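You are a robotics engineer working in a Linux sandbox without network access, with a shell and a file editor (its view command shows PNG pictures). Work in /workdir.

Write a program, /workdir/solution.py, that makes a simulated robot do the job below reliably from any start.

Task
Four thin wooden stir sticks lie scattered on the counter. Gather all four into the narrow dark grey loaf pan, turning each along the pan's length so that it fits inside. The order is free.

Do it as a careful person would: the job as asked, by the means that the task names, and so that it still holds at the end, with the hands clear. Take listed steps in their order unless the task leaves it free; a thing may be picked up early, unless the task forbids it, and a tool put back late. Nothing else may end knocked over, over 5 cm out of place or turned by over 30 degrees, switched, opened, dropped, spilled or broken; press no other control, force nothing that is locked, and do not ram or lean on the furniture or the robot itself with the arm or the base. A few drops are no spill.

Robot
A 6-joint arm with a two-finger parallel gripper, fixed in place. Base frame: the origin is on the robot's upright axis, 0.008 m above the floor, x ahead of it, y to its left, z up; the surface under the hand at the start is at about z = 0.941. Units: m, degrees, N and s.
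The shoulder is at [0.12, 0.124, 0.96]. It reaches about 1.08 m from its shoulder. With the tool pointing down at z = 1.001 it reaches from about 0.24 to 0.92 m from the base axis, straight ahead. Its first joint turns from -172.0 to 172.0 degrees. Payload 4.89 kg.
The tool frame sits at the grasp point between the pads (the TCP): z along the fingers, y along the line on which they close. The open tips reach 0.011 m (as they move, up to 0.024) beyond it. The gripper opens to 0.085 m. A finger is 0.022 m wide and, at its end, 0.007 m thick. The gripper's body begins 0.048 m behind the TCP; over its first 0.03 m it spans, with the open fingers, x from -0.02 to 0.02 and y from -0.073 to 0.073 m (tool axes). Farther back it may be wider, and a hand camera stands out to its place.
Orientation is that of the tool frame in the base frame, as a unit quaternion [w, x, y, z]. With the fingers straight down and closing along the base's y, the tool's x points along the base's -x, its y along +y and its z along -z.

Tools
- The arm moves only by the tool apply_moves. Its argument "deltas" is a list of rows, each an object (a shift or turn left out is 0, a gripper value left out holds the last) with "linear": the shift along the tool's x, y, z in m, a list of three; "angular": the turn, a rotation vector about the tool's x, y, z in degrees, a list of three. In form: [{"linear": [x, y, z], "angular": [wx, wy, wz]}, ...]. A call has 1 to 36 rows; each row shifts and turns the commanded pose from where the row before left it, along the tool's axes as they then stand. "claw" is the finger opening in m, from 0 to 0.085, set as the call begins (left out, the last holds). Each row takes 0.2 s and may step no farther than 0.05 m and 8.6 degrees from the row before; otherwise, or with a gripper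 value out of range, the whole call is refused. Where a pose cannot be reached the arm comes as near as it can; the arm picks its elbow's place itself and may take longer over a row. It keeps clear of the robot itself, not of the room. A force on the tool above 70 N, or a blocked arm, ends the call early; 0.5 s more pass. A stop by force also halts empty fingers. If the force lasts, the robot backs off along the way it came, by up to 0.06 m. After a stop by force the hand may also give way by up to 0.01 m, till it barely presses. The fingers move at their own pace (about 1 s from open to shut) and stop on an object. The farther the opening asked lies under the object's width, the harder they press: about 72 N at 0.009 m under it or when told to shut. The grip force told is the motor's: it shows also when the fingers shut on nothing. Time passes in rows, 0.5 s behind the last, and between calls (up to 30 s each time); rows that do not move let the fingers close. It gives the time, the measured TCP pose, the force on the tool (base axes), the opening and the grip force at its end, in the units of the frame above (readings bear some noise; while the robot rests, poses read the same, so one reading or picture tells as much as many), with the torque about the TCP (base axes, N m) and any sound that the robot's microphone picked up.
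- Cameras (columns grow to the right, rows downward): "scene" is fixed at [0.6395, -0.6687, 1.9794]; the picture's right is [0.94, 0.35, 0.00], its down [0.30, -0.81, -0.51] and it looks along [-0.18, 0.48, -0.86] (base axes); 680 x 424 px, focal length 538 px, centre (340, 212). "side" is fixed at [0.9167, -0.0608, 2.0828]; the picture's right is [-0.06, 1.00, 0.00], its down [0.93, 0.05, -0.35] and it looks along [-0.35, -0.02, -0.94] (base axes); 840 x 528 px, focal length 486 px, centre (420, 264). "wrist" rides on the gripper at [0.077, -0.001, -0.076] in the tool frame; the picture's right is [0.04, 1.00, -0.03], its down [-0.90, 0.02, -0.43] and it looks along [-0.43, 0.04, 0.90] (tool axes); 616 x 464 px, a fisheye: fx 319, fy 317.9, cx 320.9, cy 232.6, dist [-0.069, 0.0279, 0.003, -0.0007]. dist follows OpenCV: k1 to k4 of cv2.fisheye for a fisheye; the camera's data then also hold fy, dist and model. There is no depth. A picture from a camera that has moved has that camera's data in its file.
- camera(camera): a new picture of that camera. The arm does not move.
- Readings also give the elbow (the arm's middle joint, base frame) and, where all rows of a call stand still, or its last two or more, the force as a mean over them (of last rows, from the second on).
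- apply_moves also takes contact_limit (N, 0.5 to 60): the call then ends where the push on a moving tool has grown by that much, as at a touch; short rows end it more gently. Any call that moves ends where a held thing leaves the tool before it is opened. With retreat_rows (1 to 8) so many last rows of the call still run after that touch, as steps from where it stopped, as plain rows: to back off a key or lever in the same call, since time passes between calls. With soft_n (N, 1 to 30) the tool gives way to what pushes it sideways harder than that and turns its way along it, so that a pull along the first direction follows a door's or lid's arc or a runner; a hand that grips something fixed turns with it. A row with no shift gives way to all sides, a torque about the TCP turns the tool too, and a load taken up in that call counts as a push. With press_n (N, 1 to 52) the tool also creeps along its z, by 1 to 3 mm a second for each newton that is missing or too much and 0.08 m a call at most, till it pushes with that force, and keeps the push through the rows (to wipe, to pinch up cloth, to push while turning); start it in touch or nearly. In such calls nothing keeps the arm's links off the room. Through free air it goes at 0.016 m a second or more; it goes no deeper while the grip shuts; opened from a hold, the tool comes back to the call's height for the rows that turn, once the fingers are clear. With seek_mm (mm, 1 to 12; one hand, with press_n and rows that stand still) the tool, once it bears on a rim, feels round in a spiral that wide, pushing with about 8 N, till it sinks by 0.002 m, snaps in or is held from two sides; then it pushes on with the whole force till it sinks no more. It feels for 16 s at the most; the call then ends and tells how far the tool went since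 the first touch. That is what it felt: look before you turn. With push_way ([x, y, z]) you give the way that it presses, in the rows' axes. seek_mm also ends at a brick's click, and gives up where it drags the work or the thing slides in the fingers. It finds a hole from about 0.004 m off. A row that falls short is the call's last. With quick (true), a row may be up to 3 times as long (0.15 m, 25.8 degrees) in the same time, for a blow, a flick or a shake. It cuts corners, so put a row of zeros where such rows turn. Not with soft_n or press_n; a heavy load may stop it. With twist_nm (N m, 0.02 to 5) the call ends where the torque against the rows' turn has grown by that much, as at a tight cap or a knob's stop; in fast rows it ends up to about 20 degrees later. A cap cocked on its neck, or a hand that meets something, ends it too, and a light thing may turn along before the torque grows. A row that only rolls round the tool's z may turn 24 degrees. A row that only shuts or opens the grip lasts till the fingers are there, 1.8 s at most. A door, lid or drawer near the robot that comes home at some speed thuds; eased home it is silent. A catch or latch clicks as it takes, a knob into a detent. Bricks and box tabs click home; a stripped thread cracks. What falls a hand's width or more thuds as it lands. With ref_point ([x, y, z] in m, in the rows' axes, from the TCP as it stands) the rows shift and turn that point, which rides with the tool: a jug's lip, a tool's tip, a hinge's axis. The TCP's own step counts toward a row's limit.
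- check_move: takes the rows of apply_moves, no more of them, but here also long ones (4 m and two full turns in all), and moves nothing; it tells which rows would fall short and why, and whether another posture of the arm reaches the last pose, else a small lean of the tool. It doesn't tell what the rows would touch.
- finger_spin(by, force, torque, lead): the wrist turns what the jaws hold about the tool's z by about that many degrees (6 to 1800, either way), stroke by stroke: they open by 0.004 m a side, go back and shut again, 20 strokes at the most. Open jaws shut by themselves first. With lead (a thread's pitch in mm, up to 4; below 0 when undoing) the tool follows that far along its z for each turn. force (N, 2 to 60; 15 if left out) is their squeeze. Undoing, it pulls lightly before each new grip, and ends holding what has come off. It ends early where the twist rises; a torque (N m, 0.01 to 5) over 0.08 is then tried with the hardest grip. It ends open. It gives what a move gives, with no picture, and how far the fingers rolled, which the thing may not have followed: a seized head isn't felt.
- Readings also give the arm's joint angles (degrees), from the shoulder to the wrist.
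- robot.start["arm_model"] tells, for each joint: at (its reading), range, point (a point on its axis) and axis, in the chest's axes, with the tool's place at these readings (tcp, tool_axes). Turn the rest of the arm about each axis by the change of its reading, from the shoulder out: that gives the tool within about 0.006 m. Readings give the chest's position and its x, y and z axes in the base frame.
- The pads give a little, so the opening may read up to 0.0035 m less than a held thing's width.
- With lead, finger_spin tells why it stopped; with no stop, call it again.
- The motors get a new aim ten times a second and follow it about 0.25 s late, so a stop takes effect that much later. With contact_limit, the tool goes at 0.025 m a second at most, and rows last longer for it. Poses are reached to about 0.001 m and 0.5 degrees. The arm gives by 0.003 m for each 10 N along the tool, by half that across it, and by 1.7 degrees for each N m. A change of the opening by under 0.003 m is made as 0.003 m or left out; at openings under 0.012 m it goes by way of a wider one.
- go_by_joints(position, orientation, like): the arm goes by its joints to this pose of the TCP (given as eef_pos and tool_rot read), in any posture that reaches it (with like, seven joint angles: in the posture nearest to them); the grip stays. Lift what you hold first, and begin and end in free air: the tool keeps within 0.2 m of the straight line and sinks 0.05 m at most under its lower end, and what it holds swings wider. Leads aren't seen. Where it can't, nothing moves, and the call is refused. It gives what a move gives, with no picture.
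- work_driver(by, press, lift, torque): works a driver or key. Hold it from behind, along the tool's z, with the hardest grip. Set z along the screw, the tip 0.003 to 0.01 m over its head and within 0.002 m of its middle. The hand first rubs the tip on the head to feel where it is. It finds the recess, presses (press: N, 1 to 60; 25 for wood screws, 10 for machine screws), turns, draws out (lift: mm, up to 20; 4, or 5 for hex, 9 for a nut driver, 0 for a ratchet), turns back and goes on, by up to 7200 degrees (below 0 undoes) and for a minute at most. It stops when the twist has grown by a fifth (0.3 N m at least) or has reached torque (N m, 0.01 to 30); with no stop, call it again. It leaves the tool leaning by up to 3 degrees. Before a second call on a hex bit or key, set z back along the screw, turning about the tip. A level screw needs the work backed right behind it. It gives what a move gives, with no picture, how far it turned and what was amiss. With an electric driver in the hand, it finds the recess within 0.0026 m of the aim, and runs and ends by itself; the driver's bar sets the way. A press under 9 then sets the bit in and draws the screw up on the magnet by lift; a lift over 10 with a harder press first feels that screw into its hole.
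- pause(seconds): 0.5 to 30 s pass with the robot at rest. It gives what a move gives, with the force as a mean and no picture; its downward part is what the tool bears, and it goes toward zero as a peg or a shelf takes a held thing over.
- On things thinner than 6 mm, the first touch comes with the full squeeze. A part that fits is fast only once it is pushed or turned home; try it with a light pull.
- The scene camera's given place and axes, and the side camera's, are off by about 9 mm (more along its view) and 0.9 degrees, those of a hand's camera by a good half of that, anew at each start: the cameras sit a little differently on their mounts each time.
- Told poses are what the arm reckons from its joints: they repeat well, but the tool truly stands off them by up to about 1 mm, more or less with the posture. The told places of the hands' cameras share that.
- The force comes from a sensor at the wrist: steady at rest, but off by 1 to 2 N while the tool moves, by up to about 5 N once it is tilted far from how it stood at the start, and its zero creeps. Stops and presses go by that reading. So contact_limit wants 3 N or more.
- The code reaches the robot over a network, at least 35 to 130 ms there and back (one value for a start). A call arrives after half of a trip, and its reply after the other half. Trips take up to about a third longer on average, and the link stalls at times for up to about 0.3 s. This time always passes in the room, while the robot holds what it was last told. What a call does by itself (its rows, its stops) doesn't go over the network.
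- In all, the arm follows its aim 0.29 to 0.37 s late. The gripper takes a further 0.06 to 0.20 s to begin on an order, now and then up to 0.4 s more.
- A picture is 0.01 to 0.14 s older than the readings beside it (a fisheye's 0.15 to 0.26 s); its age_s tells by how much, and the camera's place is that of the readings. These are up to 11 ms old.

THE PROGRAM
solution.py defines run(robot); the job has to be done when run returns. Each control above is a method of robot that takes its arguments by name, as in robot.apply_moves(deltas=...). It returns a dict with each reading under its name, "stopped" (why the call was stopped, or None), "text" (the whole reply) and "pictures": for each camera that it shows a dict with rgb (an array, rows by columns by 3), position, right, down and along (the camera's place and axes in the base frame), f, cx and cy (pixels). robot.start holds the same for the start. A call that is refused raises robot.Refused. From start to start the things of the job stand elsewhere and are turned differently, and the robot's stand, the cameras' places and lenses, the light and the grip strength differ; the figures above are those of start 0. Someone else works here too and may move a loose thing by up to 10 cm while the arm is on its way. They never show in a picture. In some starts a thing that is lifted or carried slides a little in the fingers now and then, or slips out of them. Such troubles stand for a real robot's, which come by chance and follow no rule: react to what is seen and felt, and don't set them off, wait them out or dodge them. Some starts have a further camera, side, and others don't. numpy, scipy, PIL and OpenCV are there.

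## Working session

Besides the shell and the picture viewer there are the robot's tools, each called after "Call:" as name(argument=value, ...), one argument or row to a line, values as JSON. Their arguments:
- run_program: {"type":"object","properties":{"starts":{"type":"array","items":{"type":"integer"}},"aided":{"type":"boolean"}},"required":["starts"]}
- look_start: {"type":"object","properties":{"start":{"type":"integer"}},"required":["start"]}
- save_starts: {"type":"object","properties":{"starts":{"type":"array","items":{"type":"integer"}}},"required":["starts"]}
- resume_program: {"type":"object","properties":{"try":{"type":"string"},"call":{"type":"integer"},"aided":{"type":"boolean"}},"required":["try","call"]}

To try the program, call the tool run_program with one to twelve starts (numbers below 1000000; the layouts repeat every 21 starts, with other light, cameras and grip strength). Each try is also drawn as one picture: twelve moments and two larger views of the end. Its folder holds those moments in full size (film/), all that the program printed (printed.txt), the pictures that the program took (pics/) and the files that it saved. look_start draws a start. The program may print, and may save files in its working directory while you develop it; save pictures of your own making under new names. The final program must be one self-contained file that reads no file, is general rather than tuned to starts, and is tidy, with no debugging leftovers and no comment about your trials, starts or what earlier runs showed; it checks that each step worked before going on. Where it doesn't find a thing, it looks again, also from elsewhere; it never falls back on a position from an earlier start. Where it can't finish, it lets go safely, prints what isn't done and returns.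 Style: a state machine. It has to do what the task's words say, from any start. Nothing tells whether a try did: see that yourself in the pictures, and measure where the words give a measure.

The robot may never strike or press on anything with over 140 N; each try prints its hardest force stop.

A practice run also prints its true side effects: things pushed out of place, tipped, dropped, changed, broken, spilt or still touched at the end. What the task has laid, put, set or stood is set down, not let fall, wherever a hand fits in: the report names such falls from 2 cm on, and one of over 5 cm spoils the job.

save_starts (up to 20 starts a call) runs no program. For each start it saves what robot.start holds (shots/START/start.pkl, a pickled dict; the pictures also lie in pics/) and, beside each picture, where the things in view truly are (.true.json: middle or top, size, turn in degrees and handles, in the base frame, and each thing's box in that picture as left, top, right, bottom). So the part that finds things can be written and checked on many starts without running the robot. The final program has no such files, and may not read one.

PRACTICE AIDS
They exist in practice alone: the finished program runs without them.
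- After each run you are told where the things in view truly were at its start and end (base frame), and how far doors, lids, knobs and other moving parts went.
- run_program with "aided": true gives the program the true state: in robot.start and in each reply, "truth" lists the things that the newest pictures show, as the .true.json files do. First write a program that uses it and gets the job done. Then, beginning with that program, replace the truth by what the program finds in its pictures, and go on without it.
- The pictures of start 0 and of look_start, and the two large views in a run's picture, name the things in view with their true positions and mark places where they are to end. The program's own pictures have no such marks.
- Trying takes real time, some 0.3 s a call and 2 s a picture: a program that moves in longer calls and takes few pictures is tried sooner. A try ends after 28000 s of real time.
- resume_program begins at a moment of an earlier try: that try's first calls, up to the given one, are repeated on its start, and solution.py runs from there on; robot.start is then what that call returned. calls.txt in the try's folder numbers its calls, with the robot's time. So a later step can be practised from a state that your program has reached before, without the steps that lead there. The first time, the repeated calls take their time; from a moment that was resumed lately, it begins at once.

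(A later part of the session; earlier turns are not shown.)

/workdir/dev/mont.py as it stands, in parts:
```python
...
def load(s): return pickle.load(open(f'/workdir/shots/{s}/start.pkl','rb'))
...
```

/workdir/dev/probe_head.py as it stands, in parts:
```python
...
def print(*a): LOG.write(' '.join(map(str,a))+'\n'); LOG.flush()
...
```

View /workdir/dev/m.png

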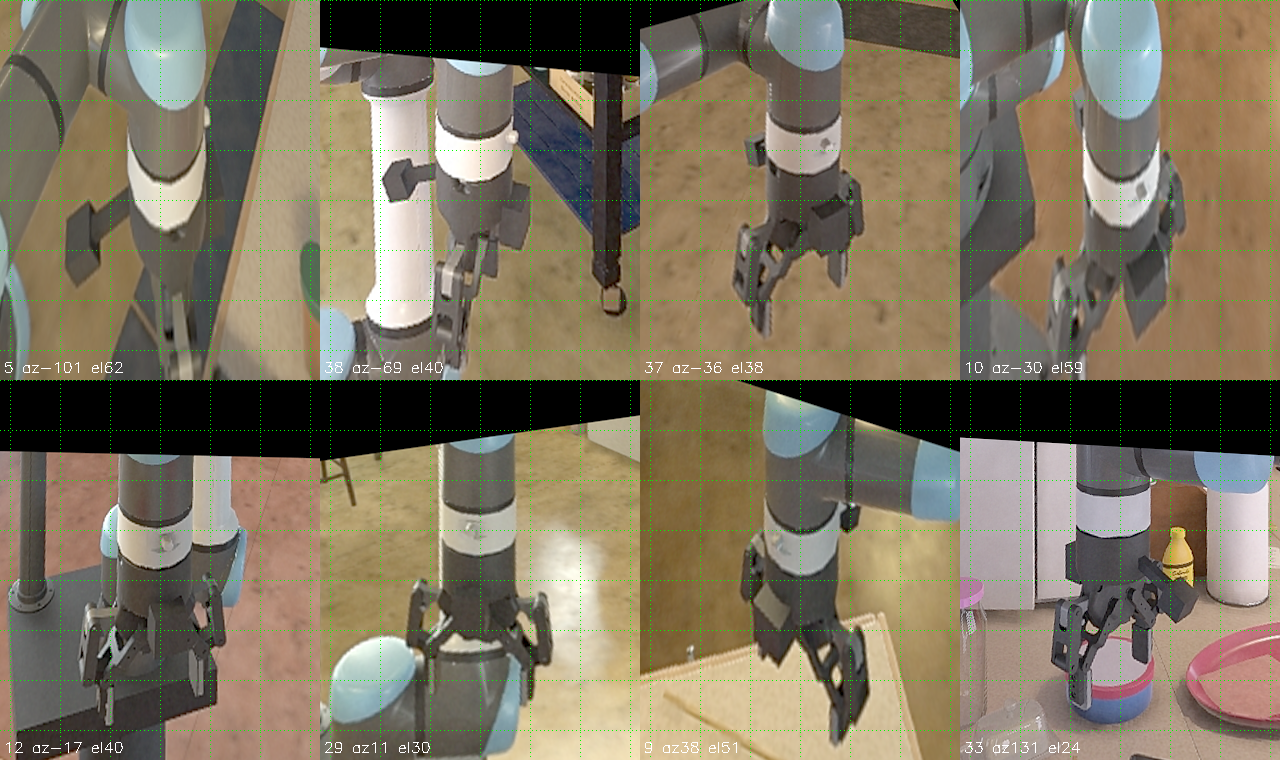

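View /workdir/dev/m2.png

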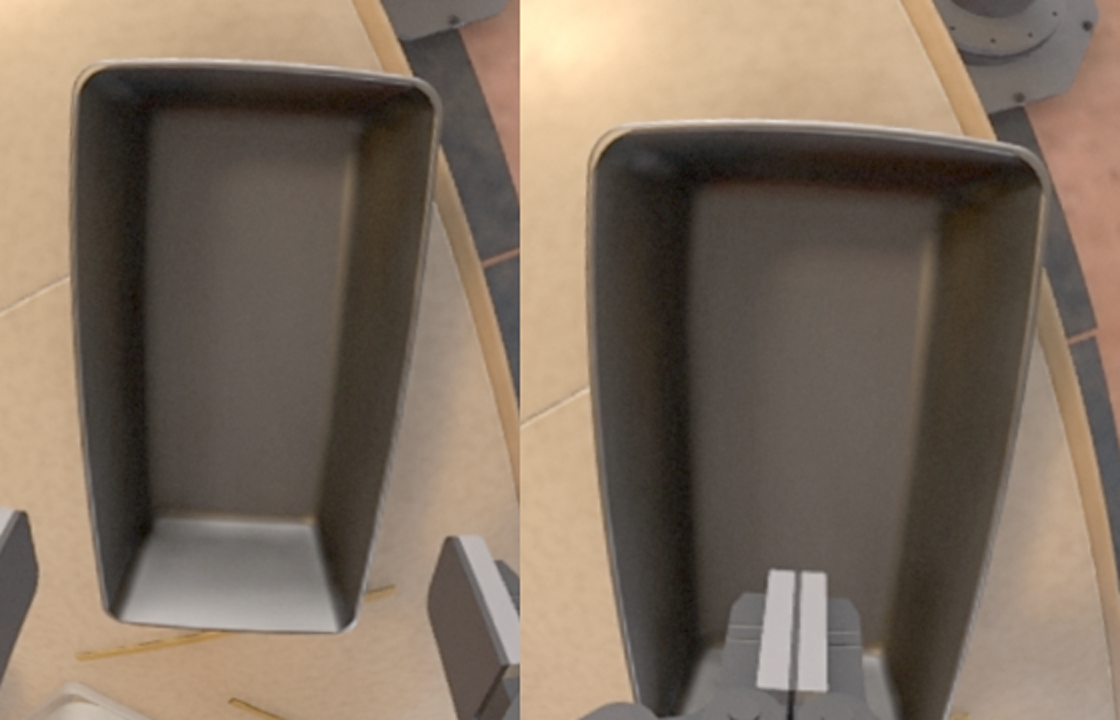

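```bash
cd /workdir
cat > solution.py <<'E'
import numpy as np, pickle
from scipy.spatial.transform import Rotation as Rot
LOG=open('log.txt','w')
def log(*a): LOG.write(' '.join(map(str,a))+'\n'); LOG.flush()
TIP=0.0235; AX=np.array([0.06,0,0.96])
def Rof(q): return Rot.from_quat([q[1],q[2],q[3],q[0]]).as_matrix()
def down(a):
    x=np.array([np.cos(a),np.sin(a),0]); z=np.array([0,0,-1.]); return np.c_[x,np.cross(z,x),z]
def wrap(a): return (a+np.pi)%(2*np.pi)-np.pi
def q1of(w): d=w-AX; return np.arctan2(d[1],d[0])-np.arcsin(0.134/np.hypot(d[0],d[1]))
def reach(tip,R):
    w=tip-R[:,2]*(TIP+0.242); q=q1of(w); n=np.array([-np.sin(q),np.cos(q),0]); u=np.cross(R[:,2],n); u/=np.linalg.norm(u)
    return np.linalg.norm(w-0.1*u-0.134*n-AX)
def pose(tip,yaw):
    q=q1of(tip); n=np.array([-np.sin(q),np.cos(q),0])
    for l in np.arange(0,50,.25):
        R=Rot.from_rotvec(-n*np.radians(l)).as_matrix()@down(yaw)
        if reach(tip,R)<0.810: break
    return R,l
def unwrap(tip,yaw): q=q1of(tip)+np.pi; return q+wrap(yaw-q)
def run(robot):
    S={'r':robot.start}; data=[]; known={}
    def now():
        R=Rof(S['r']['tool_rot']); tip=np.array(S['r']['eef_pos'])+TIP*R[:,2]
        U=Rot.align_vectors([[0,0,-1]],[R[:,2]])[0].as_matrix()@R
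        return tip,unwrap(tip,np.arctan2(U[1,0],U[0,0])),R
    def call(tag,rows,**kw):
        r=robot.apply_moves(deltas=rows,**kw); S['r']=r
        extra=[l for l in r['text'].split('\n') if l.split(':')[0] not in('time','eef_pos','tool_rot','ft_force','moment','gripper_width','grasp_force','joint angles','elbow','chest position','chest axes','mean force',"joints allow a turn about the tool's z of")]
        log(tag,r['time'],r['eef_pos'],r['ft_force'],r['gripper_width'],r['grasp_force'],r['joint angles'],extra); return r
    def go(tag,pts,step=0.035,hold=0,**kw):
        tip,yaw,R=now(); p=tip-TIP*R[:,2]; rows=[]
        for t2,y2 in pts:
            t2=np.array(t2,float); y2=yaw if y2 is None else y2
            n=int(max(1,np.ceil(np.linalg.norm(t2-tip)/step),np.ceil(np.degrees(abs(y2-yaw))/6)))
            while True:
                rr=[];pp,RR=p,R
                for k in np.arange(1,n+1)/n:
                    t=tip+(t2-tip)*k; R2,_=pose(t,yaw+(y2-yaw)*k); p2=t-TIP*R2[:,2]
                    rr.append({'linear':(RR.T@(p2-pp)).tolist(),'angular':Rot.from_matrix(RR.T@R2).as_rotvec(degrees=True).tolist()}); pp,RR=p2,R2
                if max(np.linalg.norm(x['angular']) for x in rr)<8: break
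                n+=1
            rows+=rr; p,R,tip,yaw=pp,RR,t2,y2
        rows+=[{'linear':[0,0,0]}]*hold
        for i in range(0,len(rows),36):
            r=call(tag,rows[i:i+36],**kw)
            if r['stopped']: break
        return r
    def cam(tag,c='wrist'):
        r=robot.camera(camera=c); data.append(dict(tag=tag,cam=c,pic=r['pictures'][c],truth=r['truth'],read={k:v for k,v in S['r'].items() if k not in('pictures','truth')}))
        for t in r['truth']:
            if 'size' in t and t['name']!='stir stick': known[t['name']]=t
        log('   cam',tag,c,[(t['centre'],t['yaw'],t['tilt']) for t in r['truth'] if t['name'] in('stir stick','loaf pan')])
        return r['truth']
    def sticks(T): return [t for t in T if t['name']=='stir stick']
    def best(c,a,offs):
        out=[]
        for o in offs:
            for yaw in (a,a+np.pi):
                x=np.array([np.cos(yaw),np.sin(yaw),0]); y=np.array([-x[1],x[0],0]); p=c+o*x; yaw=unwrap(p,yaw); j=abs(np.degrees(yaw-q1of(p)-np.pi))
                if j>160: continue
                cl=0.03
                for t in known.values():
                    if t['foot_top_z'][1]>z0+0.078:
                        for q,rad in ((p+.09*x,.025),(p+.045*y,.022),(p-.045*y,.022),(p-.04*x,.022)):
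                            cl=min(cl,np.linalg.norm((q-t['centre'])[:2])-rad-max(t['size'][:2])/2)
                out.append((cl-.2*abs(o)-j*2e-5-pose(p,yaw)[1]*.01,o,p,yaw))
        return max(out,key=lambda x:x[0])[1:]
    for c,p in robot.start['pictures'].items(): data.append(dict(tag='start',cam=c,pic=p,truth=robot.start['truth'],read={k:v for k,v in robot.start.items() if k not in('pictures','truth')}))
    try:
        cam('s','scene'); z0=known['loaf pan']['foot_top_z'][0]; H=z0+0.35
        tip,yaw,R=now(); go('up',[([tip[0],tip[1],tip[2]+.06],None)],hold=2); cam('up')
        for az,r,j in ((20,.42,0),(-20,.36,0),(-60,.40,0),(-60,.66,-80),(-25,.68,-130),(-5,.74,80),(20,.72,110)):
            t=AX+[r*np.cos(np.radians(az)),r*np.sin(np.radians(az)),0]; t[2]=H
            go('survey',[(t,np.radians(az+180-j))],hold=2); cam('survey')
        n=0
        for it in range(8):
            T=cam('s','scene'); pan=known['loaf pan']
            todo=[t for t in sticks(T) if np.linalg.norm((np.array(t['centre'])-pan['centre'])[:2])>.05 and t['centre'][2]>z0-.02]
            if not todo: break
            s=min(todo,key=lambda t:t['centre'][1]); c=np.array(s['centre']); c[2]=z0
            o,p,yaw=best(c,np.radians(s['yaw']+90),np.arange(-.04,.041,.01))
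            tip=now()[0]
            go('over',[([tip[0],tip[1],H-.03],None),([p[0],p[1],H-.03],yaw),(p+[0,0,.16],None)],hold=2,claw=.03); T=cam('over')
            s=min(sticks(T),key=lambda t:np.linalg.norm(t['centre']-c)); c=np.array(s['centre']); c[2]=z0
            o,p,yaw=best(c,np.radians(s['yaw']+90),np.arange(-.04,.041,.01)); log('grasp',o,p,np.degrees(yaw),'lean',pose(p,yaw)[1])
            go('hover',[(p+[0,0,.16],yaw),(p+[0,0,.05],None)],hold=2,step=.025); cam('hover')
            go('low',[(p+[0,0,.008],None)],step=.015,claw=.02)
            go('touch',[(p-[0,0,.006],None)],step=.001,contact_limit=4); cam('touch')
            call('pre',[{'linear':[0,0,.001]}],claw=.0095)
            r=call('close',[{'linear':[0,0,0]}],claw=s['size'][2]*.031-(.0012 if pose(p,yaw)[1]<1 else .0006))
            r=go('lift',[(p+[0,0,.04],None)],step=.008,hold=2); cam('lift')
            def held(r): return r['gripper_width']>.0045 and r['grasp_force']>.8 and not r['stopped']
            if held(r):
                pc=np.array(pan['centre']); pc[2]=z0; pa=np.radians(pan['yaw']+90+(0,12,-12,6)[n%4])
                _,q,qy=best(pc,pa,[o])
                r=go('carry',[([p[0],p[1],H-.03],None),([q[0],q[1],H-.03],qy),(q+[0,0,.18],None)],hold=2); cam('pan1')
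            if held(r):
                pan=known['loaf pan']; pc=np.array(pan['centre']); pc[2]=z0; pa=np.radians(pan['yaw']+90+(0,12,-12,6)[n%4]); _,q,qy=best(pc,pa,[o])
                r=go('above',[(q+[0,0,.18],qy),(q+[0,0,.09],None)],hold=2,step=.02); cam('pan2')
            if held(r):
                r=go('lower',[(q+[0,0,.004],None)],step=.004,contact_limit=3); cam('in')
                call('open',[{'linear':[0,0,-.001]}],claw=.015)
                go('out',[(q+[0,0,.14],None)],step=.02,hold=2); cam('after'); n+=1
            else:
                log('LOST'); cam('lost','scene')
                tip=now()[0]; go('up',[([tip[0],tip[1],max(tip[2],z0+.16)],None)],claw=.03,hold=2); cam('lost')
        tip=now()[0]; go('end',[([tip[0],tip[1],z0+.2],None)],claw=.06,hold=2); cam('end')
    finally:
        pickle.dump(data,open('data.pkl','wb'))
E
cp solution.py dev/aided1.py
```

```text
(no output)
```

Call:
run_program(
  starts=[12,0,13,17],
  aided=true,
)

```text
start 12: the program ran to its end; ended at 186 s after 116 calls; force stops 0; side effects: stir stick was dropped, not set down; picture: runs/006_start12/film.png
truly, at the start (base frame, m): stir stick middle [0.812, 0.185, 0.851], turned -12.0 degrees; loaf pan middle [0.568, -0.009, 0.882], turned 113.0 degrees; stir stick middle [0.441, -0.266, 0.851], turned 58.0 degrees; stir stick middle [0.365, -0.443, 0.851], turned 29.0 degrees; stir stick middle [0.729, 0.057, 0.851], turned 46.0 degrees; tin lid middle [0.857, -0.16, 0.906], turned -36.0 degrees; napkin middle [0.654, -0.352, 0.854], its own corners [[0.549, -0.411, 0.854], [0.686, -0.465, 0.854], [0.754, -0.295, 0.859], [0.619, -0.242, 0.859]], 100% lying open
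truly, at the end (base frame, m): stir stick middle [0.568, -0.009, 0.907], turned -79.0 degrees; loaf pan middle [0.569, -0.009, 0.882], turned 113.0 degrees; stir stick middle [0.558, 0.009, 0.881], turned 144.0 degrees; stir stick middle [0.569, -0.009, 0.904], turned 113.0 degrees; stir stick middle [0.561, 0.018, 0.881], turned -66.0 degrees; tin lid middle [0.857, -0.16, 0.906], turned -36.0 degrees; butter dish cover middle [0.887, 0.051, 0.894], turned -15.0 degrees; butter middle [0.887, 0.051, 0.868], turned -15.0 degrees; butter dish middle [0.887, 0.051, 0.855], turned -15.0 degrees; cookie tin middle [0.857, -0.16, 0.88], turned -36.0 degrees; pepper shaker middle [0.929, 0.167, 0.9], turned -40.0 degrees; napkin middle [0.654, -0.352, 0.854], its own corners [[0.549, -0.411, 0.854], [0.686, -0.465, 0.854], [0.754, -0.295, 0.859], [0.619, -0.242, 0.859]], 100% lying open; jar lid middle [1.025, 0.056, 1.071], turned -40.0 degrees; storage jar middle [1.025, 0.056, 0.963], turned -40.0 degrees
truly, parts that move: right white cupboard door turns from 0 (shut) to 92 (open) degrees: 0 at the start, 0 to 0 on the way, 0 at the end; fourth oak door turns from 0 (shut) to 105 (open) degrees: 0 at the start, 0 to 0 on the way, 0 at the end

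start 0: the program ran to its end; ended at 219 s after 137 calls; force stops 0; side effects: none; picture: runs/006_start0/film.png
truly, at the start (base frame, m): stir stick middle [0.862, 0.212, 0.942], turned -2.0 degrees; loaf pan middle [0.582, -0.013, 0.977], turned 144.0 degrees; stir stick middle [0.44, -0.25, 0.942], turned 40.0 degrees; stir stick middle [0.314, -0.45, 0.942], turned 33.0 degrees; stir stick middle [0.806, 0.06, 0.942], turned 32.0 degrees; lid middle [0.386, -0.359, 1.22], turned 169.0 degrees; vegetable oil bottle middle [0.386, -0.359, 1.083], turned 169.0 degrees
truly, at the end (base frame, m): stir stick middle [0.584, -0.013, 0.954], turned 150.0 degrees; loaf pan middle [0.583, -0.014, 0.977], turned 145.0 degrees; stir stick middle [0.581, -0.013, 0.95], turned -21.0 degrees; stir stick middle [0.584, -0.014, 0.947], turned 144.0 degrees; stir stick middle [0.594, -0.027, 0.951], turned 134.0 degrees; tin lid middle [0.866, -0.147, 0.996], turned -87.0 degrees; cookie tin middle [0.866, -0.147, 0.971], turned -87.0 degrees; lid middle [0.386, -0.359, 1.22], turned 169.0 degrees; vegetable oil bottle middle [0.386, -0.359, 1.083], turned 169.0 degrees; butter dish cover middle [0.95, 0.051, 0.991], turned -17.0 degrees; butter middle [0.95, 0.051, 0.962], turned -17.0 degrees; butter dish middle [0.95, 0.051, 0.947], turned -17.0 degrees; napkin middle [0.676, -0.391, 0.946], its own corners [[0.557, -0.454, 0.946], [0.708, -0.518, 0.946], [0.789, -0.331, 0.952], [0.64, -0.267, 0.951]], 100% lying open

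start 13: the program ran to its end; ended at 221 s after 157 calls; force stops 0; side effects: none; picture: runs/006_start13/film.png
truly, at the start (base frame, m): stir stick middle [0.874, 0.369, 0.944], turned 18.0 degrees; loaf pan middle [0.738, -0.051, 0.978], turned 85.0 degrees; stir stick middle [0.844, -0.232, 0.944], turned 107.0 degrees; stir stick middle [0.82, -0.465, 0.944], turned 67.0 degrees; stir stick middle [0.893, 0.222, 0.944], turned 84.0 degrees
truly, at the end (base frame, m): stir stick middle [0.886, 0.373, 0.945], turned 18.0 degrees; loaf pan middle [0.738, -0.051, 0.978], turned 85.0 degrees; stir stick middle [0.737, -0.065, 0.951], turned 97.0 degrees; stir stick middle [0.738, -0.064, 0.948], turned 86.0 degrees; stir stick middle [0.739, -0.055, 0.953], turned 70.0 degrees; pepper shaker middle [0.986, 0.445, 1.0], turned -5.0 degrees; butter dish cover middle [1.02, 0.313, 0.992], turned 20.0 degrees; salt shaker middle [0.992, 0.506, 1.0], turned -5.0 degrees; butter middle [1.02, 0.313, 0.963], turned 20.0 degrees; jar lid middle [1.142, 0.404, 1.162], turned -5.0 degrees; butter dish middle [1.02, 0.313, 0.948], turned 20.0 degrees; storage jar middle [1.142, 0.404, 1.054], turned -5.0 degrees; preserving jar middle [0.786, 0.657, 1.029], turned 2.0 degrees; tin lid middle [1.084, 0.105, 0.997], turned -25.0 degrees; quilted appliance cover middle [1.192, 0.6, 1.154], turned -95.0 degrees; cookie tin middle [1.084, 0.105, 0.972], turned -25.0 degrees

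start 17: the program ran to its end; ended at 193 s after 119 calls; force stops 0; side effects: none; picture: runs/006_start17/film.png
truly, at the start (base frame, m): stir stick middle [0.892, 0.225, 0.976], turned -4.0 degrees; loaf pan middle [0.659, 0.063, 1.012], turned -103.0 degrees; stir stick middle [0.418, -0.275, 0.976], turned 68.0 degrees; stir stick middle [0.37, -0.494, 0.976], turned 27.0 degrees; stir stick middle [0.825, 0.052, 0.976], turned 42.0 degrees; food can middle [0.44, -0.103, 1.031], turned 9.0 degrees; steel tumbler middle [0.578, -0.184, 1.063], turned -123.0 degrees
truly, at the end (base frame, m): stir stick middle [0.659, 0.063, 0.989], turned -99.0 degrees; loaf pan middle [0.658, 0.061, 1.012], turned -105.0 degrees; stir stick middle [0.658, 0.059, 0.983], turned 89.0 degrees; stir stick middle [0.658, 0.058, 0.98], turned 77.0 degrees; stir stick middle [0.658, 0.06, 0.986], turned 64.0 degrees; steel tumbler middle [0.578, -0.184, 1.063], turned -123.0 degrees; food can middle [0.44, -0.103, 1.031], turned 9.0 degrees; tin lid middle [0.88, -0.136, 1.036], turned -3.0 degrees; cookie tin middle [0.88, -0.136, 1.008], turned -3.0 degrees; butter dish cover middle [1.029, 0.062, 1.025], turned -37.0 degrees; pepper shaker middle [1.005, 0.22, 1.03], turned -67.0 degrees; butter middle [1.029, 0.062, 0.995], turned -37.0 degrees
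```

```bash
cd /workdir; for s in 12 0 13 17; do echo == $s; grep -E "^(grasp|close|lift|lower|LOST)|held|short|sound|thud" runs/006_start$s/log.txt | sed -E 's/the force on the tool changed.*/FORCE/; s/; the commanded.*//; s/\[-?[0-9.]+, -?[0-9.]+, 0.0, [-0-9., ]*\]//' | cut -c1-150 | head -24; done
```

```text
== 12
grasp 6.938893903907228e-18 [ 0.365 -0.443  0.85 ] 119.00000000000003 lean 0.0
close 46.6 [0.3648, -0.4434, 0.8733] [-0.5, -0.5, 2.8] 0.0059 28.3  []
lift 49.0 [0.3649, -0.4428, 0.9121] [0.7, -0.1, -0.2] 0.0059 17.4  []
lower 61.1 [0.5685, -0.0089, 0.9275] [0.0, -0.6, 0.8] 0.0059 17.3  ["stopped in row 12: FORCE
grasp 6.938893903907228e-18 [ 0.441 -0.266  0.85 ] 148.0 lean 0.0
close 79.8 [0.4407, -0.2659, 0.8733] [-0.8, -0.4, 3.5] 0.0059 28.7  []
lift 82.2 [0.4409, -0.2657, 0.9122] [0.7, -0.7, -0.8] 0.0059 28.5  []
lower 93.8 [0.5685, -0.0079, 0.9289] [0.4, -0.5, 1.0] 0.0059 28.1  ["stopped in row 11: FORCE
grasp 6.938893903907228e-18 [0.729 0.057 0.85 ] 136.0 lean 0.0
close 114.3 [0.7291, 0.0576, 0.8729] [0.3, -0.3, 2.6] 0.0059 28.5  []
lift 116.6 [0.7291, 0.0564, 0.9125] [0.4, -0.2, -0.9] 0.0059 28.7  []
carry 122.1 [0.5685, -0.0084, 1.0553] [0.0, -0.3, 0.6] 0.0038 0.1  ['heard: thud', 'stopped in row 24: the held thing left the tool
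LOST
grasp 6.938893903907228e-18 [0.812 0.185 0.85 ] 78.0 lean 0.0
close 141.6 [0.8121, 0.1843, 0.8726] [1.1, -0.7, 2.7] 0.0049 0.0  []
lift 144.0 [0.8122, 0.1853, 0.9127] [0.1, -0.5, 0.2] 0.0049 0.1  []
LOST
grasp -0.04 [0.87963236 0.26626509 0.85      ] 258.99999999999994 lean 0.0
close 167.3 [0.8796, 0.2669, 0.8728] [1.0, -0.6, 2.9] 0.0059 28.4  []
lift 169.7 [0.8794, 0.2664, 0.9121] [0.3, -0.4, -0.7] 0.0059 28.1  []
lower 181.3 [0.6072, -0.0008, 0.9289] [0.7, -0.3, 0.3] 0.0059 28.5  ["stopped in row 11: FORCE
== 0
grasp -0.03 [ 0.33033917 -0.47516012  0.941     ] 123.00000000000003 lean 0.0
close 45.5 [0.33, -0.4751, 0.9652] [-0.7, -0.7, 2.9] 0.006 12.5  []
lift 47.6 [0.3301, -0.4747, 1.0031] [-0.2, -0.2, -0.9] 0.006 11.9  []
lower 62.7 [0.6007, 0.0112, 0.9691] [0.2, -0.5, 0.0] 0.006 12.8  []
grasp 0.02000000000000001 [ 0.42714425 -0.23467911  0.941     ] 130.0 lean 0.0
close 83.5 [0.4269, -0.2347, 0.9651] [-0.4, -0.6, 2.7] 0.006 13.3  []
lift 85.7 [0.4272, -0.2344, 1.0035] [0.5, -0.3, 0.0] 0.006 13.4  []
carry 87.3 [0.4271, -0.2343, 1.1527] [-0.1, -0.4, -0.6] 0.004 0.1  ['heard: thud', 'stopped in row 5: the held thing left the tool
LOST
grasp 0.02000000000000001 [ 0.42661739 -0.2321371   0.941     ] 131.99999999999997 lean 0.0
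close 101.2 [0.4269, -0.2321, 0.9652] [0.9, -0.4, 2.7] 0.006 12.6  []
lift 103.4 [0.4261, -0.2325, 1.0037] [-0.1, -0.3, -0.5] 0.006 12.9  []
lower 118.9 [0.5738, -0.0311, 0.9723] [0.1, -0.2, 0.0] 0.006 11.9  ["stopped in row 22: FORCE
grasp 0.02000000000000001 [0.79540161 0.07696096 0.941     ] 122.0 lean 0.0
close 140.4 [0.7956, 0.0773, 0.9653] [0.1, -0.6, 2.9] 0.006 13.5  []
lift 141.7 [0.7953, 0.0763, 0.9953] [-0.2, -0.6, -0.3] 0.004 0.1  ['stopped in row 5: the held thing left the tool
LOST
grasp 0.02000000000000001 [0.79640161 0.07796096 0.941     ] 122.0 lean 0.0
close 157.0 [0.7966, 0.078, 0.9653] [0.1, -0.6, 2.4] 0.006 12.7  []
lift 159.1 [0.7962, 0.0779, 1.0027] [0.8, -0.8, -0.5] 0.006 12.2  []
lower 171.9 [0.5683, -0.0275, 1.0028] [0.2, -0.6, -0.1] 0.004 0.1  ['stopped in row 14: the held thing left the tool
grasp 6.938893903907228e-18 [0.862 0.212 0.941] 88.0 lean 0.0
close 193.5 [0.8617, 0.212, 0.9654] [0.2, -0.3, 2.7] 0.006 69.8  []
lift 195.6 [0.8622, 0.2121, 1.0029] [0.2, -0.7, -0.4] 0.006 70.4  []
== 13
grasp 0.010000000000000009 [ 0.81079495 -0.46109269  0.942     ] 157.0 lean 0.0
close 44.0 [0.8107, -0.4603, 0.9663] [0.7, 0.9, 2.8] 0.0057 22.6  []
lift 46.1 [0.8098, -0.4606, 1.0036] [1.0, 0.0, 0.5] 0.0057 22.5  []
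lower 59.8 [0.7281, -0.05, 0.9704] [0.5, 0.9, 0.0] 0.0057 22.4  []
grasp 6.938893903907228e-18 [ 0.844 -0.232  0.942] 197.0 lean 0.0
close 78.1 [0.8443, -0.2321, 0.9664] [0.5, 0.8, 2.6] 0.0057 22.8  []
lift 80.2 [0.8433, -0.2319, 1.004] [-0.1, -0.2, -1.1] 0.0061 22.4  []
lower 92.8 [0.7383, -0.0502, 0.9758] [0.5, 0.2, 1.8] 0.0042 0.1  ['stopped in row 22: the held thing left the tool
grasp 6.938893903907228e-18 [0.893 0.222 0.942] 174.0 lean 0.0
close 111.7 [0.8921, 0.2224, 0.9664] [0.7, -1.1, 2.7] 0.0057 22.5  []
lift 113.8 [0.8939, 0.2217, 1.0041] [0.5, 0.7, 0.2] 0.0057 22.5  []
lower 126.9 [0.7386, -0.0507, 0.9759] [0.9, 0.8, 0.7] 0.0057 22.5  ["stopped in row 22: FORCE
grasp 6.938893903907228e-18 [0.874 0.369 0.942] 108.0 lean 2.5
close 146.2 [0.8721, 0.3685, 0.9666] [-0.5, -0.9, 2.8] 0.0057 0.9  []
lift 148.3 [0.8722, 0.3689, 1.0049] [-0.1, -0.1, -0.4] 0.0057 0.8  []
LOST
grasp 6.938893903907228e-18 [0.886 0.373 0.942] 108.0 lean 5.0
close 163.4 [0.8833, 0.372, 0.9669] [-0.2, 0.0, 1.9] 0.0053 0.4  []
lift 165.5 [0.8839, 0.3726, 1.0044] [0.3, 0.5, -0.1] 0.0049 0.1  []
LOST
grasp 6.938893903907228e-18 [0.886 0.373 0.942] 108.0 lean 5.0
close 180.6 [0.8836, 0.3721, 0.9668] [-0.7, 0.0, 1.6] 0.0057 0.8  []
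lift 182.7 [0.8838, 0.3715, 1.0049] [0.6, 0.6, -0.4] 0.0053 0.0  []
LOST
== 17
grasp 6.938893903907228e-18 [ 0.37  -0.494  0.974] 117.0 lean 0.0
close 45.8 [0.3701, -0.4938, 0.9981] [-0.1, -0.3, 3.1] 0.0059 41.9  []
lift 48.0 [0.37, -0.4939, 1.0364] [0.0, 0.0, -0.2] 0.0059 41.5  []
lower 63.3 [0.6599, 0.0624, 1.0024] [0.0, 0.2, 0.9] 0.0059 41.0  ["stopped in row 22: FORCE
grasp 6.938893903907228e-18 [ 0.418 -0.275  0.974] 158.0 lean 0.0
close 82.6 [0.418, -0.2745, 0.9982] [-0.2, 0.9, 3.6] 0.0053 0.0  []
lift 84.8 [0.418, -0.275, 1.0365] [-0.2, 0.1, -0.3] 0.0053 0.1  []
LOST
grasp 6.938893903907228e-18 [ 0.405 -0.354  0.974] 159.0 lean 0.0
close 100.6 [0.4045, -0.3532, 0.9979] [-0.1, -0.4, 2.9] 0.0059 41.2  []
lift 102.7 [0.4047, -0.3538, 1.0368] [0.0, 0.4, -0.2] 0.0059 41.0  []
lower 117.1 [0.6604, 0.0652, 1.0053] [0.6, -0.1, 0.9] 0.0059 40.5  ["stopped in row 22: FORCE
grasp 6.938893903907228e-18 [0.825 0.052 0.974] 132.0 lean 0.0
close 135.2 [0.8249, 0.0526, 0.9981] [0.7, -0.2, 2.8] 0.0059 41.4  []
lift 137.3 [0.8248, 0.0519, 1.0366] [-0.2, 0.1, -0.4] 0.0059 41.9  []
lower 149.6 [0.6584, 0.0628, 1.0083] [-0.1, 0.0, 0.2] 0.0059 41.5  ["stopped in row 22: FORCE
grasp 0.030000000000000006 [0.88990731 0.19507308 0.974     ] 266.0 lean 0.0
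close 170.3 [0.8898, 0.1951, 0.9981] [0.5, 0.1, 2.6] 0.0059 16.6  []
lift 172.4 [0.8897, 0.1952, 1.036] [0.1, -0.1, -0.3] 0.0059 16.4  []
lower 186.9 [0.6287, 0.0675, 1.0106] [0.5, -0.1, -0.1] 0.0059 16.1  ["stopped in row 22: FORCE
```

View /workdir/runs/006_start12/film.png

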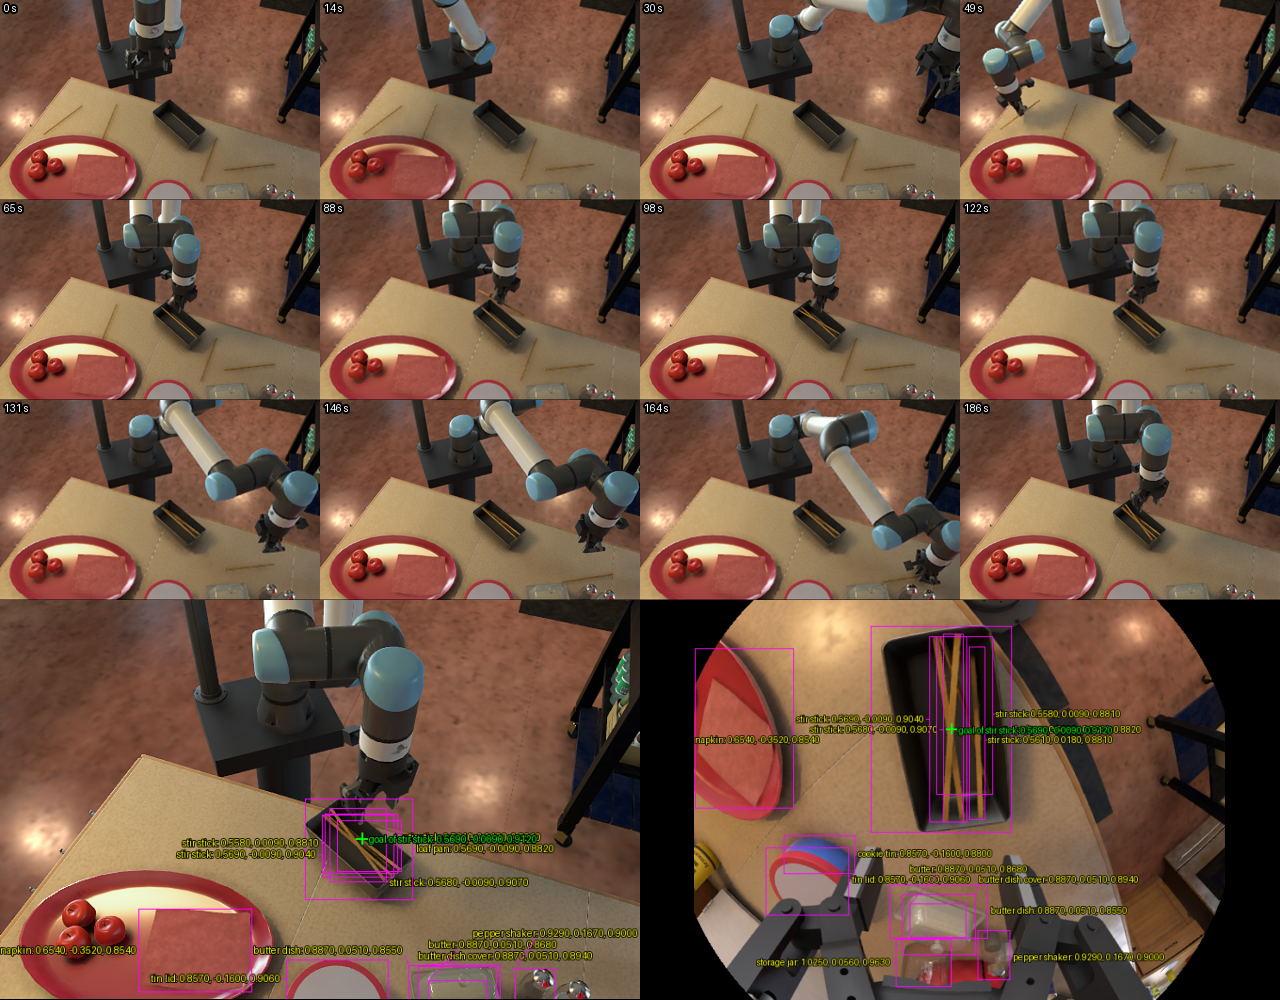

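```bash
cd /workdir; cat > dev/inhand.py <<'E'
import pickle,sys,numpy as np
from scipy.spatial.transform import Rotation as Rot
for f in sys.argv[1:]:
    print(f); o=''
    for d in pickle.load(open(f+'/data.pkl','rb')):
        if d['cam']!='wrist' or d['tag'] not in('over','hover','touch','lift','pan1','pan2','in','after'): continue
        r=d['read']; q=r['tool_rot']; R=Rot.from_quat(q[1:]+q[:1]).as_matrix(); tip=np.array(r['eef_pos'])+.0235*R[:,2]
        t=min([t for t in d['truth'] if t['name']=='stir stick'],key=lambda t:np.linalg.norm(t['centre']-tip))
        if d['tag']=='over': print(o); o=''
        o+=' %s@%.0f %s t%d|'%(d['tag'],r['time'],(R.T@(t['centre']-tip)*1000).round().astype(int).tolist(),t['tilt'])
    print(o)
E
python3 dev/inhand.py runs/006_start{12,0,13,17} | sed 's/, /,/g'; grep -E " 12[2-6]\.[0-9] s" runs/006_start12/calls.txt
cat > solution.py <<'E'
def run(robot):
    robot.pause(seconds=2)
E
```

```text
runs/006_start12

 over@37 [-4,3,159] t90| hover@39 [0,-1,49] t90| touch@44 [0,0,-1] t90| lift@49 [0,0,-1] t90| pan1@56 [0,0,-1] t90| pan2@58 [0,0,-1] t90| in@61 [0,0,-1] t89| after@65 [0,0,85] t89|
 over@71 [-1,0,158] t90| hover@73 [0,0,48] t90| touch@78 [0,0,-1] t90| lift@82 [0,0,-1] t90| pan1@88 [0,0,-1] t90| pan2@91 [0,0,-1] t90| in@94 [0,0,-2] t90| after@98 [1,0,83] t90|
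 over@104 [0,1,157] t90| hover@106 [0,0,49] t90| touch@111 [0,0,-2] t90| lift@117 [0,0,-2] t90| pan1@122 [-1,0,128] t90|
 over@130 [0,-1,159] t90| hover@133 [54,51,48] t90| touch@138 [54,50,-2] t90| lift@144 [53,50,38] t90|
 over@157 [41,3,157] t90| hover@159 [39,0,49] t90| touch@164 [41,0,-2] t90| lift@170 [41,0,-1] t90| pan1@176 [41,0,-1] t91| pan2@178 [41,0,0] t91| in@181 [39,-1,2] t90| after@185 [40,0,84] t90|
runs/006_start0

 over@36 [27,1,158] t90| hover@38 [30,0,49] t90| touch@42 [30,0,0] t90| lift@48 [29,0,0] t90| pan1@55 [30,-1,-1] t90| pan2@58 [30,0,-1] t90| in@63 [30,0,-1] t90| after@67 [29,-1,135] t90|
 over@74 [-20,0,159] t90| hover@76 [-20,0,49] t90| touch@81 [-20,0,0] t90| lift@86 [-20,0,-1] t90| pan1@87 [-18,2,187] t90|
 over@92 [-21,0,159] t90| hover@94 [-19,1,49] t90| touch@98 [-20,0,0] t90| lift@103 [-20,1,-1] t90| pan1@111 [-20,0,0] t90| pan2@114 [-20,0,-1] t90| in@119 [-20,0,-1] t90| after@123 [-19,-1,131] t90|
 over@131 [-19,0,159] t90| hover@133 [-21,0,49] t90| touch@137 [-20,0,0] t90| lift@142 [-19,2,30] t90|
 over@147 [-20,0,159] t90| hover@150 [-20,0,49] t90| touch@154 [-20,0,0] t90| lift@159 [-20,0,-1] t90| pan1@166 [-20,0,-1] t90| pan2@169 [-20,0,-1] t90| in@172 [-20,0,29] t88| after@176 [-20,2,131] t90|
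 over@184 [-2,-10,160] t90| hover@186 [0,0,49] t90| touch@191 [0,0,0] t90| lift@196 [0,0,-1] t90| pan1@205 [-1,0,-1] t90| pan2@208 [0,0,-1] t90| in@213 [0,-1,-1] t90| after@217 [-2,-1,127] t94|
runs/006_start13

 over@35 [22,11,156] t90| hover@37 [-7,1,48] t90| touch@41 [-10,0,-1] t90| lift@46 [-10,0,-1] t87| pan1@52 [-10,0,-1] t90| pan2@55 [-10,0,-1] t90| in@60 [-10,0,-1] t90| after@64 [-10,0,135] t90|
 over@69 [2,2,158] t90| hover@71 [0,0,48] t90| touch@75 [0,1,-1] t90| lift@80 [0,0,2] t105| pan1@85 [2,0,4] t120| pan2@88 [2,0,4] t120| in@93 [1,-5,1] t90| after@97 [2,-11,131] t90|
 over@102 [24,-4,155] t90| hover@104 [1,0,48] t90| touch@109 [-1,0,-1] t90| lift@114 [-1,0,-1] t90| pan1@119 [-1,0,-1] t90| pan2@122 [-1,1,-1] t90| in@127 [-1,0,-1] t90| after@130 [-3,-3,129] t87|
 over@136 [2,-43,153] t90| hover@139 [0,-4,48] t90| touch@143 [0,1,-1] t90| lift@148 [0,0,-1] t89|
 over@154 [2,-48,150] t90| hover@156 [1,-7,46] t90| touch@160 [0,1,-1] t90| lift@166 [0,-5,36] t90|
 over@171 [3,-47,150] t90| hover@174 [-1,-7,47] t90| touch@178 [0,0,-1] t90| lift@183 [1,-5,36] t90|
 over@188 [2,-46,150] t90| hover@191 [0,-7,46] t90| touch@195 [0,0,-1] t90| lift@200 [0,-5,37] t90|
 over@206 [2,-47,150] t90| hover@208 [0,-7,46] t90| touch@212 [0,0,-1] t90| lift@217 [1,-5,37] t90|
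runs/006_start17

 over@36 [-2,1,161] t90| hover@39 [1,0,48] t90| touch@43 [0,0,-2] t90| lift@48 [0,0,-1] t90| pan1@55 [-1,0,-1] t90| pan2@58 [0,0,-1] t90| in@63 [0,0,-1] t90| after@67 [-1,1,134] t90|
 over@73 [2,0,158] t90| hover@75 [0,0,48] t90| touch@79 [-17,-78,-1] t90| lift@85 [-17,-78,37] t90|
 over@91 [-1,-1,159] t90| hover@93 [1,1,48] t90| touch@97 [-1,0,-1] t90| lift@103 [0,0,-1] t90| pan1@110 [-1,1,-2] t90| pan2@112 [-1,0,-1] t90| in@117 [-1,0,-1] t90| after@121 [0,-1,131] t90|
 over@126 [0,1,157] t90| hover@128 [1,0,48] t90| touch@132 [0,0,-1] t90| lift@137 [-1,0,-1] t90| pan1@142 [0,-1,-1] t90| pan2@144 [0,0,0] t90| in@150 [-1,0,-1] t90| after@153 [0,-2,128] t90|
 over@160 [-26,28,155] t90| hover@163 [-30,1,48] t90| touch@167 [-30,0,-2] t90| lift@172 [-30,0,-2] t90| pan1@180 [-31,0,-1] t90| pan2@182 [-30,0,-1] t90| in@187 [-30,-3,1] t88| after@191 [-31,1,125] t88|
72 122.1 s apply_moves
73 122.1 s camera
74 122.2 s camera
75 123.6 s apply_moves
76 123.7 s camera
77 123.7 s camera
```

Call:
resume_program(
  try="006_start12",
  call=77,
)

```text
start 12: the program ran to its end; ended at 126 s after 1 calls; force stops 0; side effects: stir stick was dropped, not set down; picture: runs/007_start12/film.png
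truly, at the start (base frame, m): stir stick middle [0.812, 0.185, 0.851], turned -12.0 degrees; loaf pan middle [0.568, -0.009, 0.882], turned 113.0 degrees; stir stick middle [0.441, -0.266, 0.851], turned 58.0 degrees; stir stick middle [0.365, -0.443, 0.851], turned 29.0 degrees; stir stick middle [0.729, 0.057, 0.851], turned 46.0 degrees; tin lid middle [0.857, -0.16, 0.906], turned -36.0 degrees; napkin middle [0.654, -0.352, 0.854], its own corners [[0.549, -0.411, 0.854], [0.686, -0.465, 0.854], [0.754, -0.295, 0.859], [0.619, -0.242, 0.859]], 100% lying open
truly, at the end (base frame, m): stir stick middle [0.812, 0.185, 0.851], turned -12.0 degrees; loaf pan middle [0.569, -0.009, 0.882], turned 113.0 degrees; stir stick middle [0.558, 0.009, 0.881], turned 144.0 degrees; stir stick middle [0.569, -0.009, 0.904], turned 113.0 degrees; stir stick middle [0.561, 0.018, 0.881], turned -66.0 degrees; tin lid middle [0.857, -0.16, 0.906], turned -36.0 degrees; butter dish cover middle [0.887, 0.051, 0.894], turned -15.0 degrees; butter middle [0.887, 0.051, 0.868], turned -15.0 degrees; cookie tin middle [0.857, -0.16, 0.88], turned -36.0 degrees; butter dish middle [0.887, 0.051, 0.855], turned -15.0 degrees; napkin middle [0.654, -0.352, 0.854], its own corners [[0.549, -0.411, 0.854], [0.686, -0.465, 0.854], [0.754, -0.295, 0.859], [0.619, -0.242, 0.859]], 100% lying open; pepper shaker middle [0.929, 0.167, 0.9], turned -40.0 degrees
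truly, parts that move: right white cupboard door turns from 0 (shut) to 92 (open) degrees: 0 at the start, 0 to 0 on the way, 0 at the end; fourth oak door turns from 0 (shut) to 105 (open) degrees: 0 at the start, 0 to 0 on the way, 0 at the end
```

Call:
resume_program(
  try="006_start12",
  call=60,
)

```text
start 12: the program ran to its end; ended at 100 s after 1 calls; force stops 0; side effects: none; picture: runs/008_start12/film.png
truly, at the start (base frame, m): stir stick middle [0.812, 0.185, 0.851], turned -12.0 degrees; loaf pan middle [0.568, -0.009, 0.882], turned 113.0 degrees; stir stick middle [0.441, -0.266, 0.851], turned 58.0 degrees; stir stick middle [0.365, -0.443, 0.851], turned 29.0 degrees; stir stick middle [0.729, 0.057, 0.851], turned 46.0 degrees; tin lid middle [0.857, -0.16, 0.906], turned -36.0 degrees; napkin middle [0.654, -0.352, 0.854], its own corners [[0.549, -0.411, 0.854], [0.686, -0.465, 0.854], [0.754, -0.295, 0.859], [0.619, -0.242, 0.859]], 100% lying open
truly, at the end (base frame, m): stir stick middle [0.812, 0.185, 0.851], turned -12.0 degrees; loaf pan middle [0.569, -0.009, 0.882], turned 113.0 degrees; stir stick middle [0.569, -0.008, 0.907], turned 125.0 degrees; stir stick middle [0.569, -0.009, 0.904], turned 113.0 degrees; stir stick middle [0.729, 0.057, 0.851], turned 46.0 degrees; tin lid middle [0.857, -0.16, 0.906], turned -36.0 degrees; butter dish cover middle [0.887, 0.051, 0.894], turned -15.0 degrees; butter middle [0.887, 0.051, 0.868], turned -15.0 degrees; cookie tin middle [0.857, -0.16, 0.88], turned -36.0 degrees; butter dish middle [0.887, 0.051, 0.855], turned -15.0 degrees; napkin middle [0.654, -0.352, 0.854], its own corners [[0.549, -0.411, 0.854], [0.686, -0.465, 0.854],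 [0.754, -0.295, 0.859], [0.619, -0.242, 0.859]], 100% lying open; pepper shaker middle [0.929, 0.167, 0.9], turned -40.0 degrees
truly, parts that move: right white cupboard door turns from 0 (shut) to 92 (open) degrees: 0 at the start, 0 to 0 on the way, 0 at the end; fourth oak door turns from 0 (shut) to 105 (open) degrees: 0 at the start, 0 to 0 on the way, 0 at the end
```

```bash
cd /workdir; grep -E " (8[7-9]|17[2-6])\.[0-9] s" runs/006_start0/calls.txt | tr '\n' ';'; grep -E "^carry" runs/006_start12/log.txt | cut -c1-60; python3 - <<'E'
import pickle,cv2,numpy as np
ims=[]
for s in (0,17):
    D=pickle.load(open(f'runs/006_start{s}/data.pkl','rb'))
    ims+=[cv2.resize(d['pic']['rgb'][...,::-1],None,fx=.62,fy=.62,interpolation=cv2.INTER_AREA) for d in D if d['tag'] in('up','survey')]
cv2.imwrite('dev/m.png',np.vstack([np.hstack(ims[i:i+4]) for i in range(0,16,4)]))
E
```

```text
51 87.3 s apply_moves;52 87.4 s camera;53 87.4 s camera;54 88.8 s apply_moves;55 88.8 s camera;56 88.8 s camera;110 173.6 s apply_moves;111 175.9 s apply_moves;112 176.0 s camera;113 176.0 s camera;carry 55.6 [0.5699, -0.0102, 1.055] [0.4, -0.8, 0.2] 0.0059 
carry 88.4 [0.5682, -0.0077, 1.0545] [0.8, -0.2, 0.1] 0.0059
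carry 122.1 [0.5685, -0.0084, 1.0553] [0.0, -0.3, 0.6] 0.003
carry 176.0 [0.6067, -0.0014, 1.0528] [0.7, -0.8, 0.3] 0.005
```

View /workdir/dev/m.png

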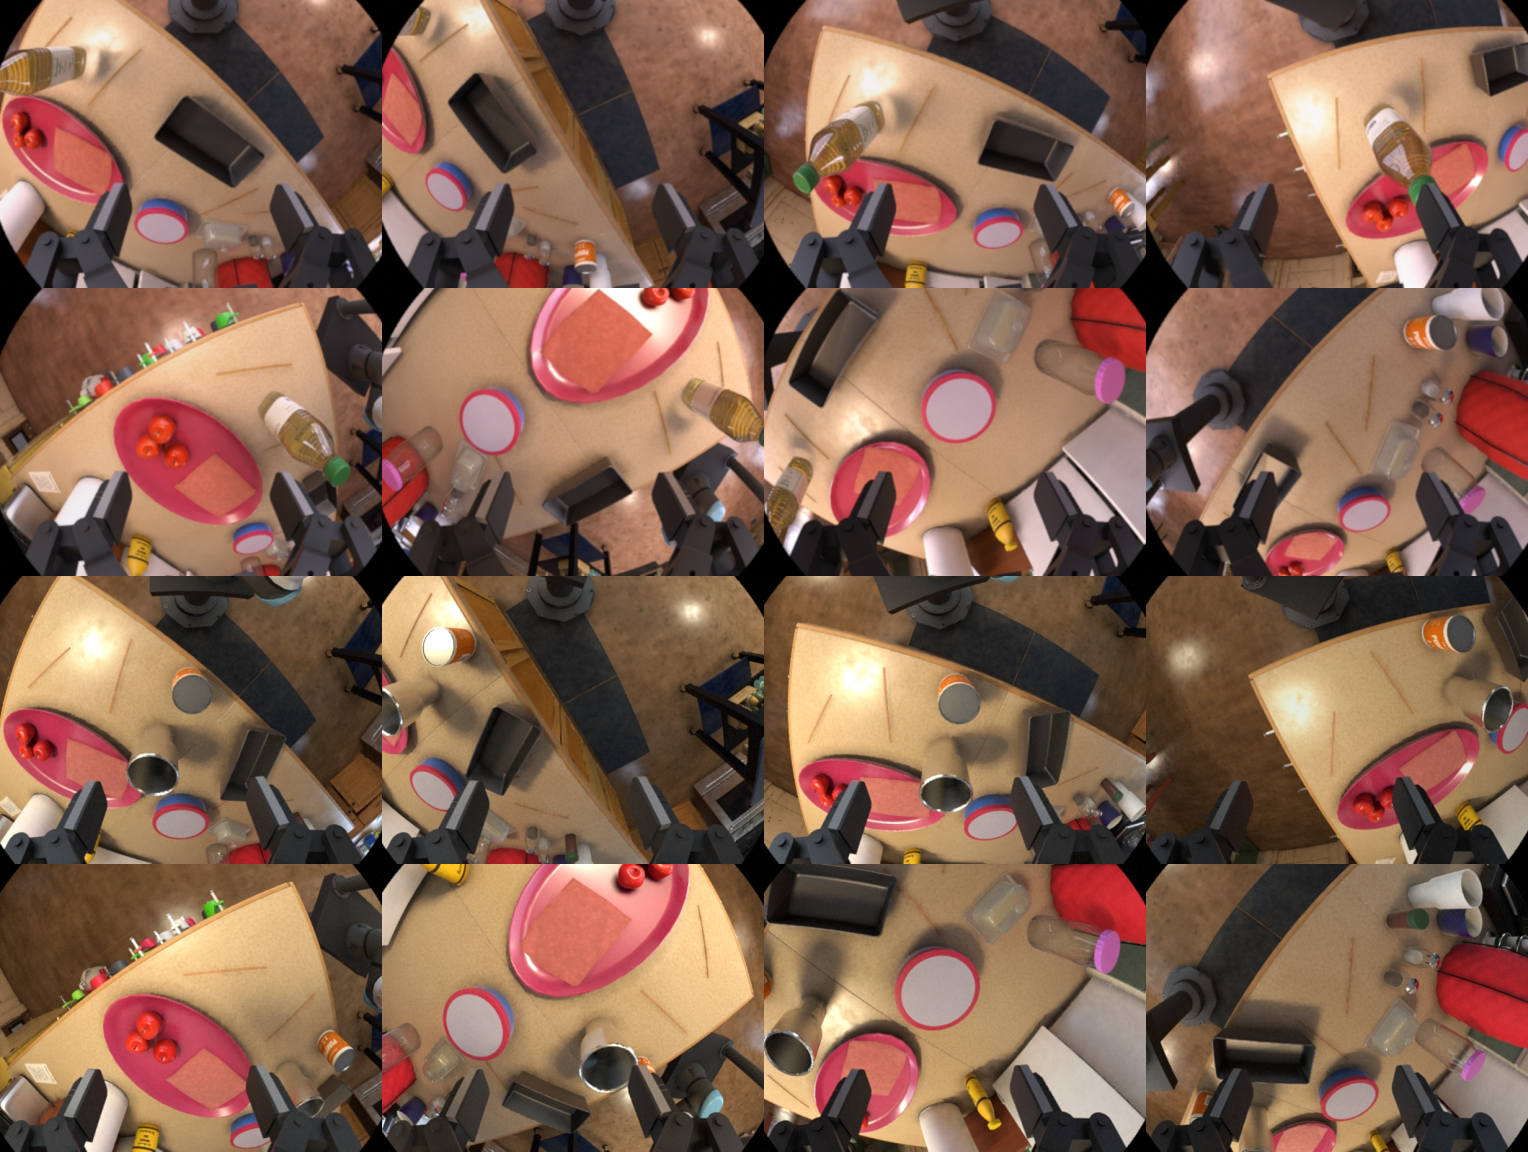

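```bash
cd /workdir
python3 - <<'E'
s=open('dev/aided1.py').read()
s=s.replace("""(.0012 if pose(p,yaw)[1]<1 else .0006))""","""(.0015 if it%2 else .0004))
            if r['grasp_force']<1.5: r=call('close',[{'linear':[0,0,0]}],claw=s['size'][2]*.031-.0008)""")
s=s.replace("for it in range(8)","for it in range(6)")
open('solution.py','w').write(s)
E
```

```text
(no output)
```

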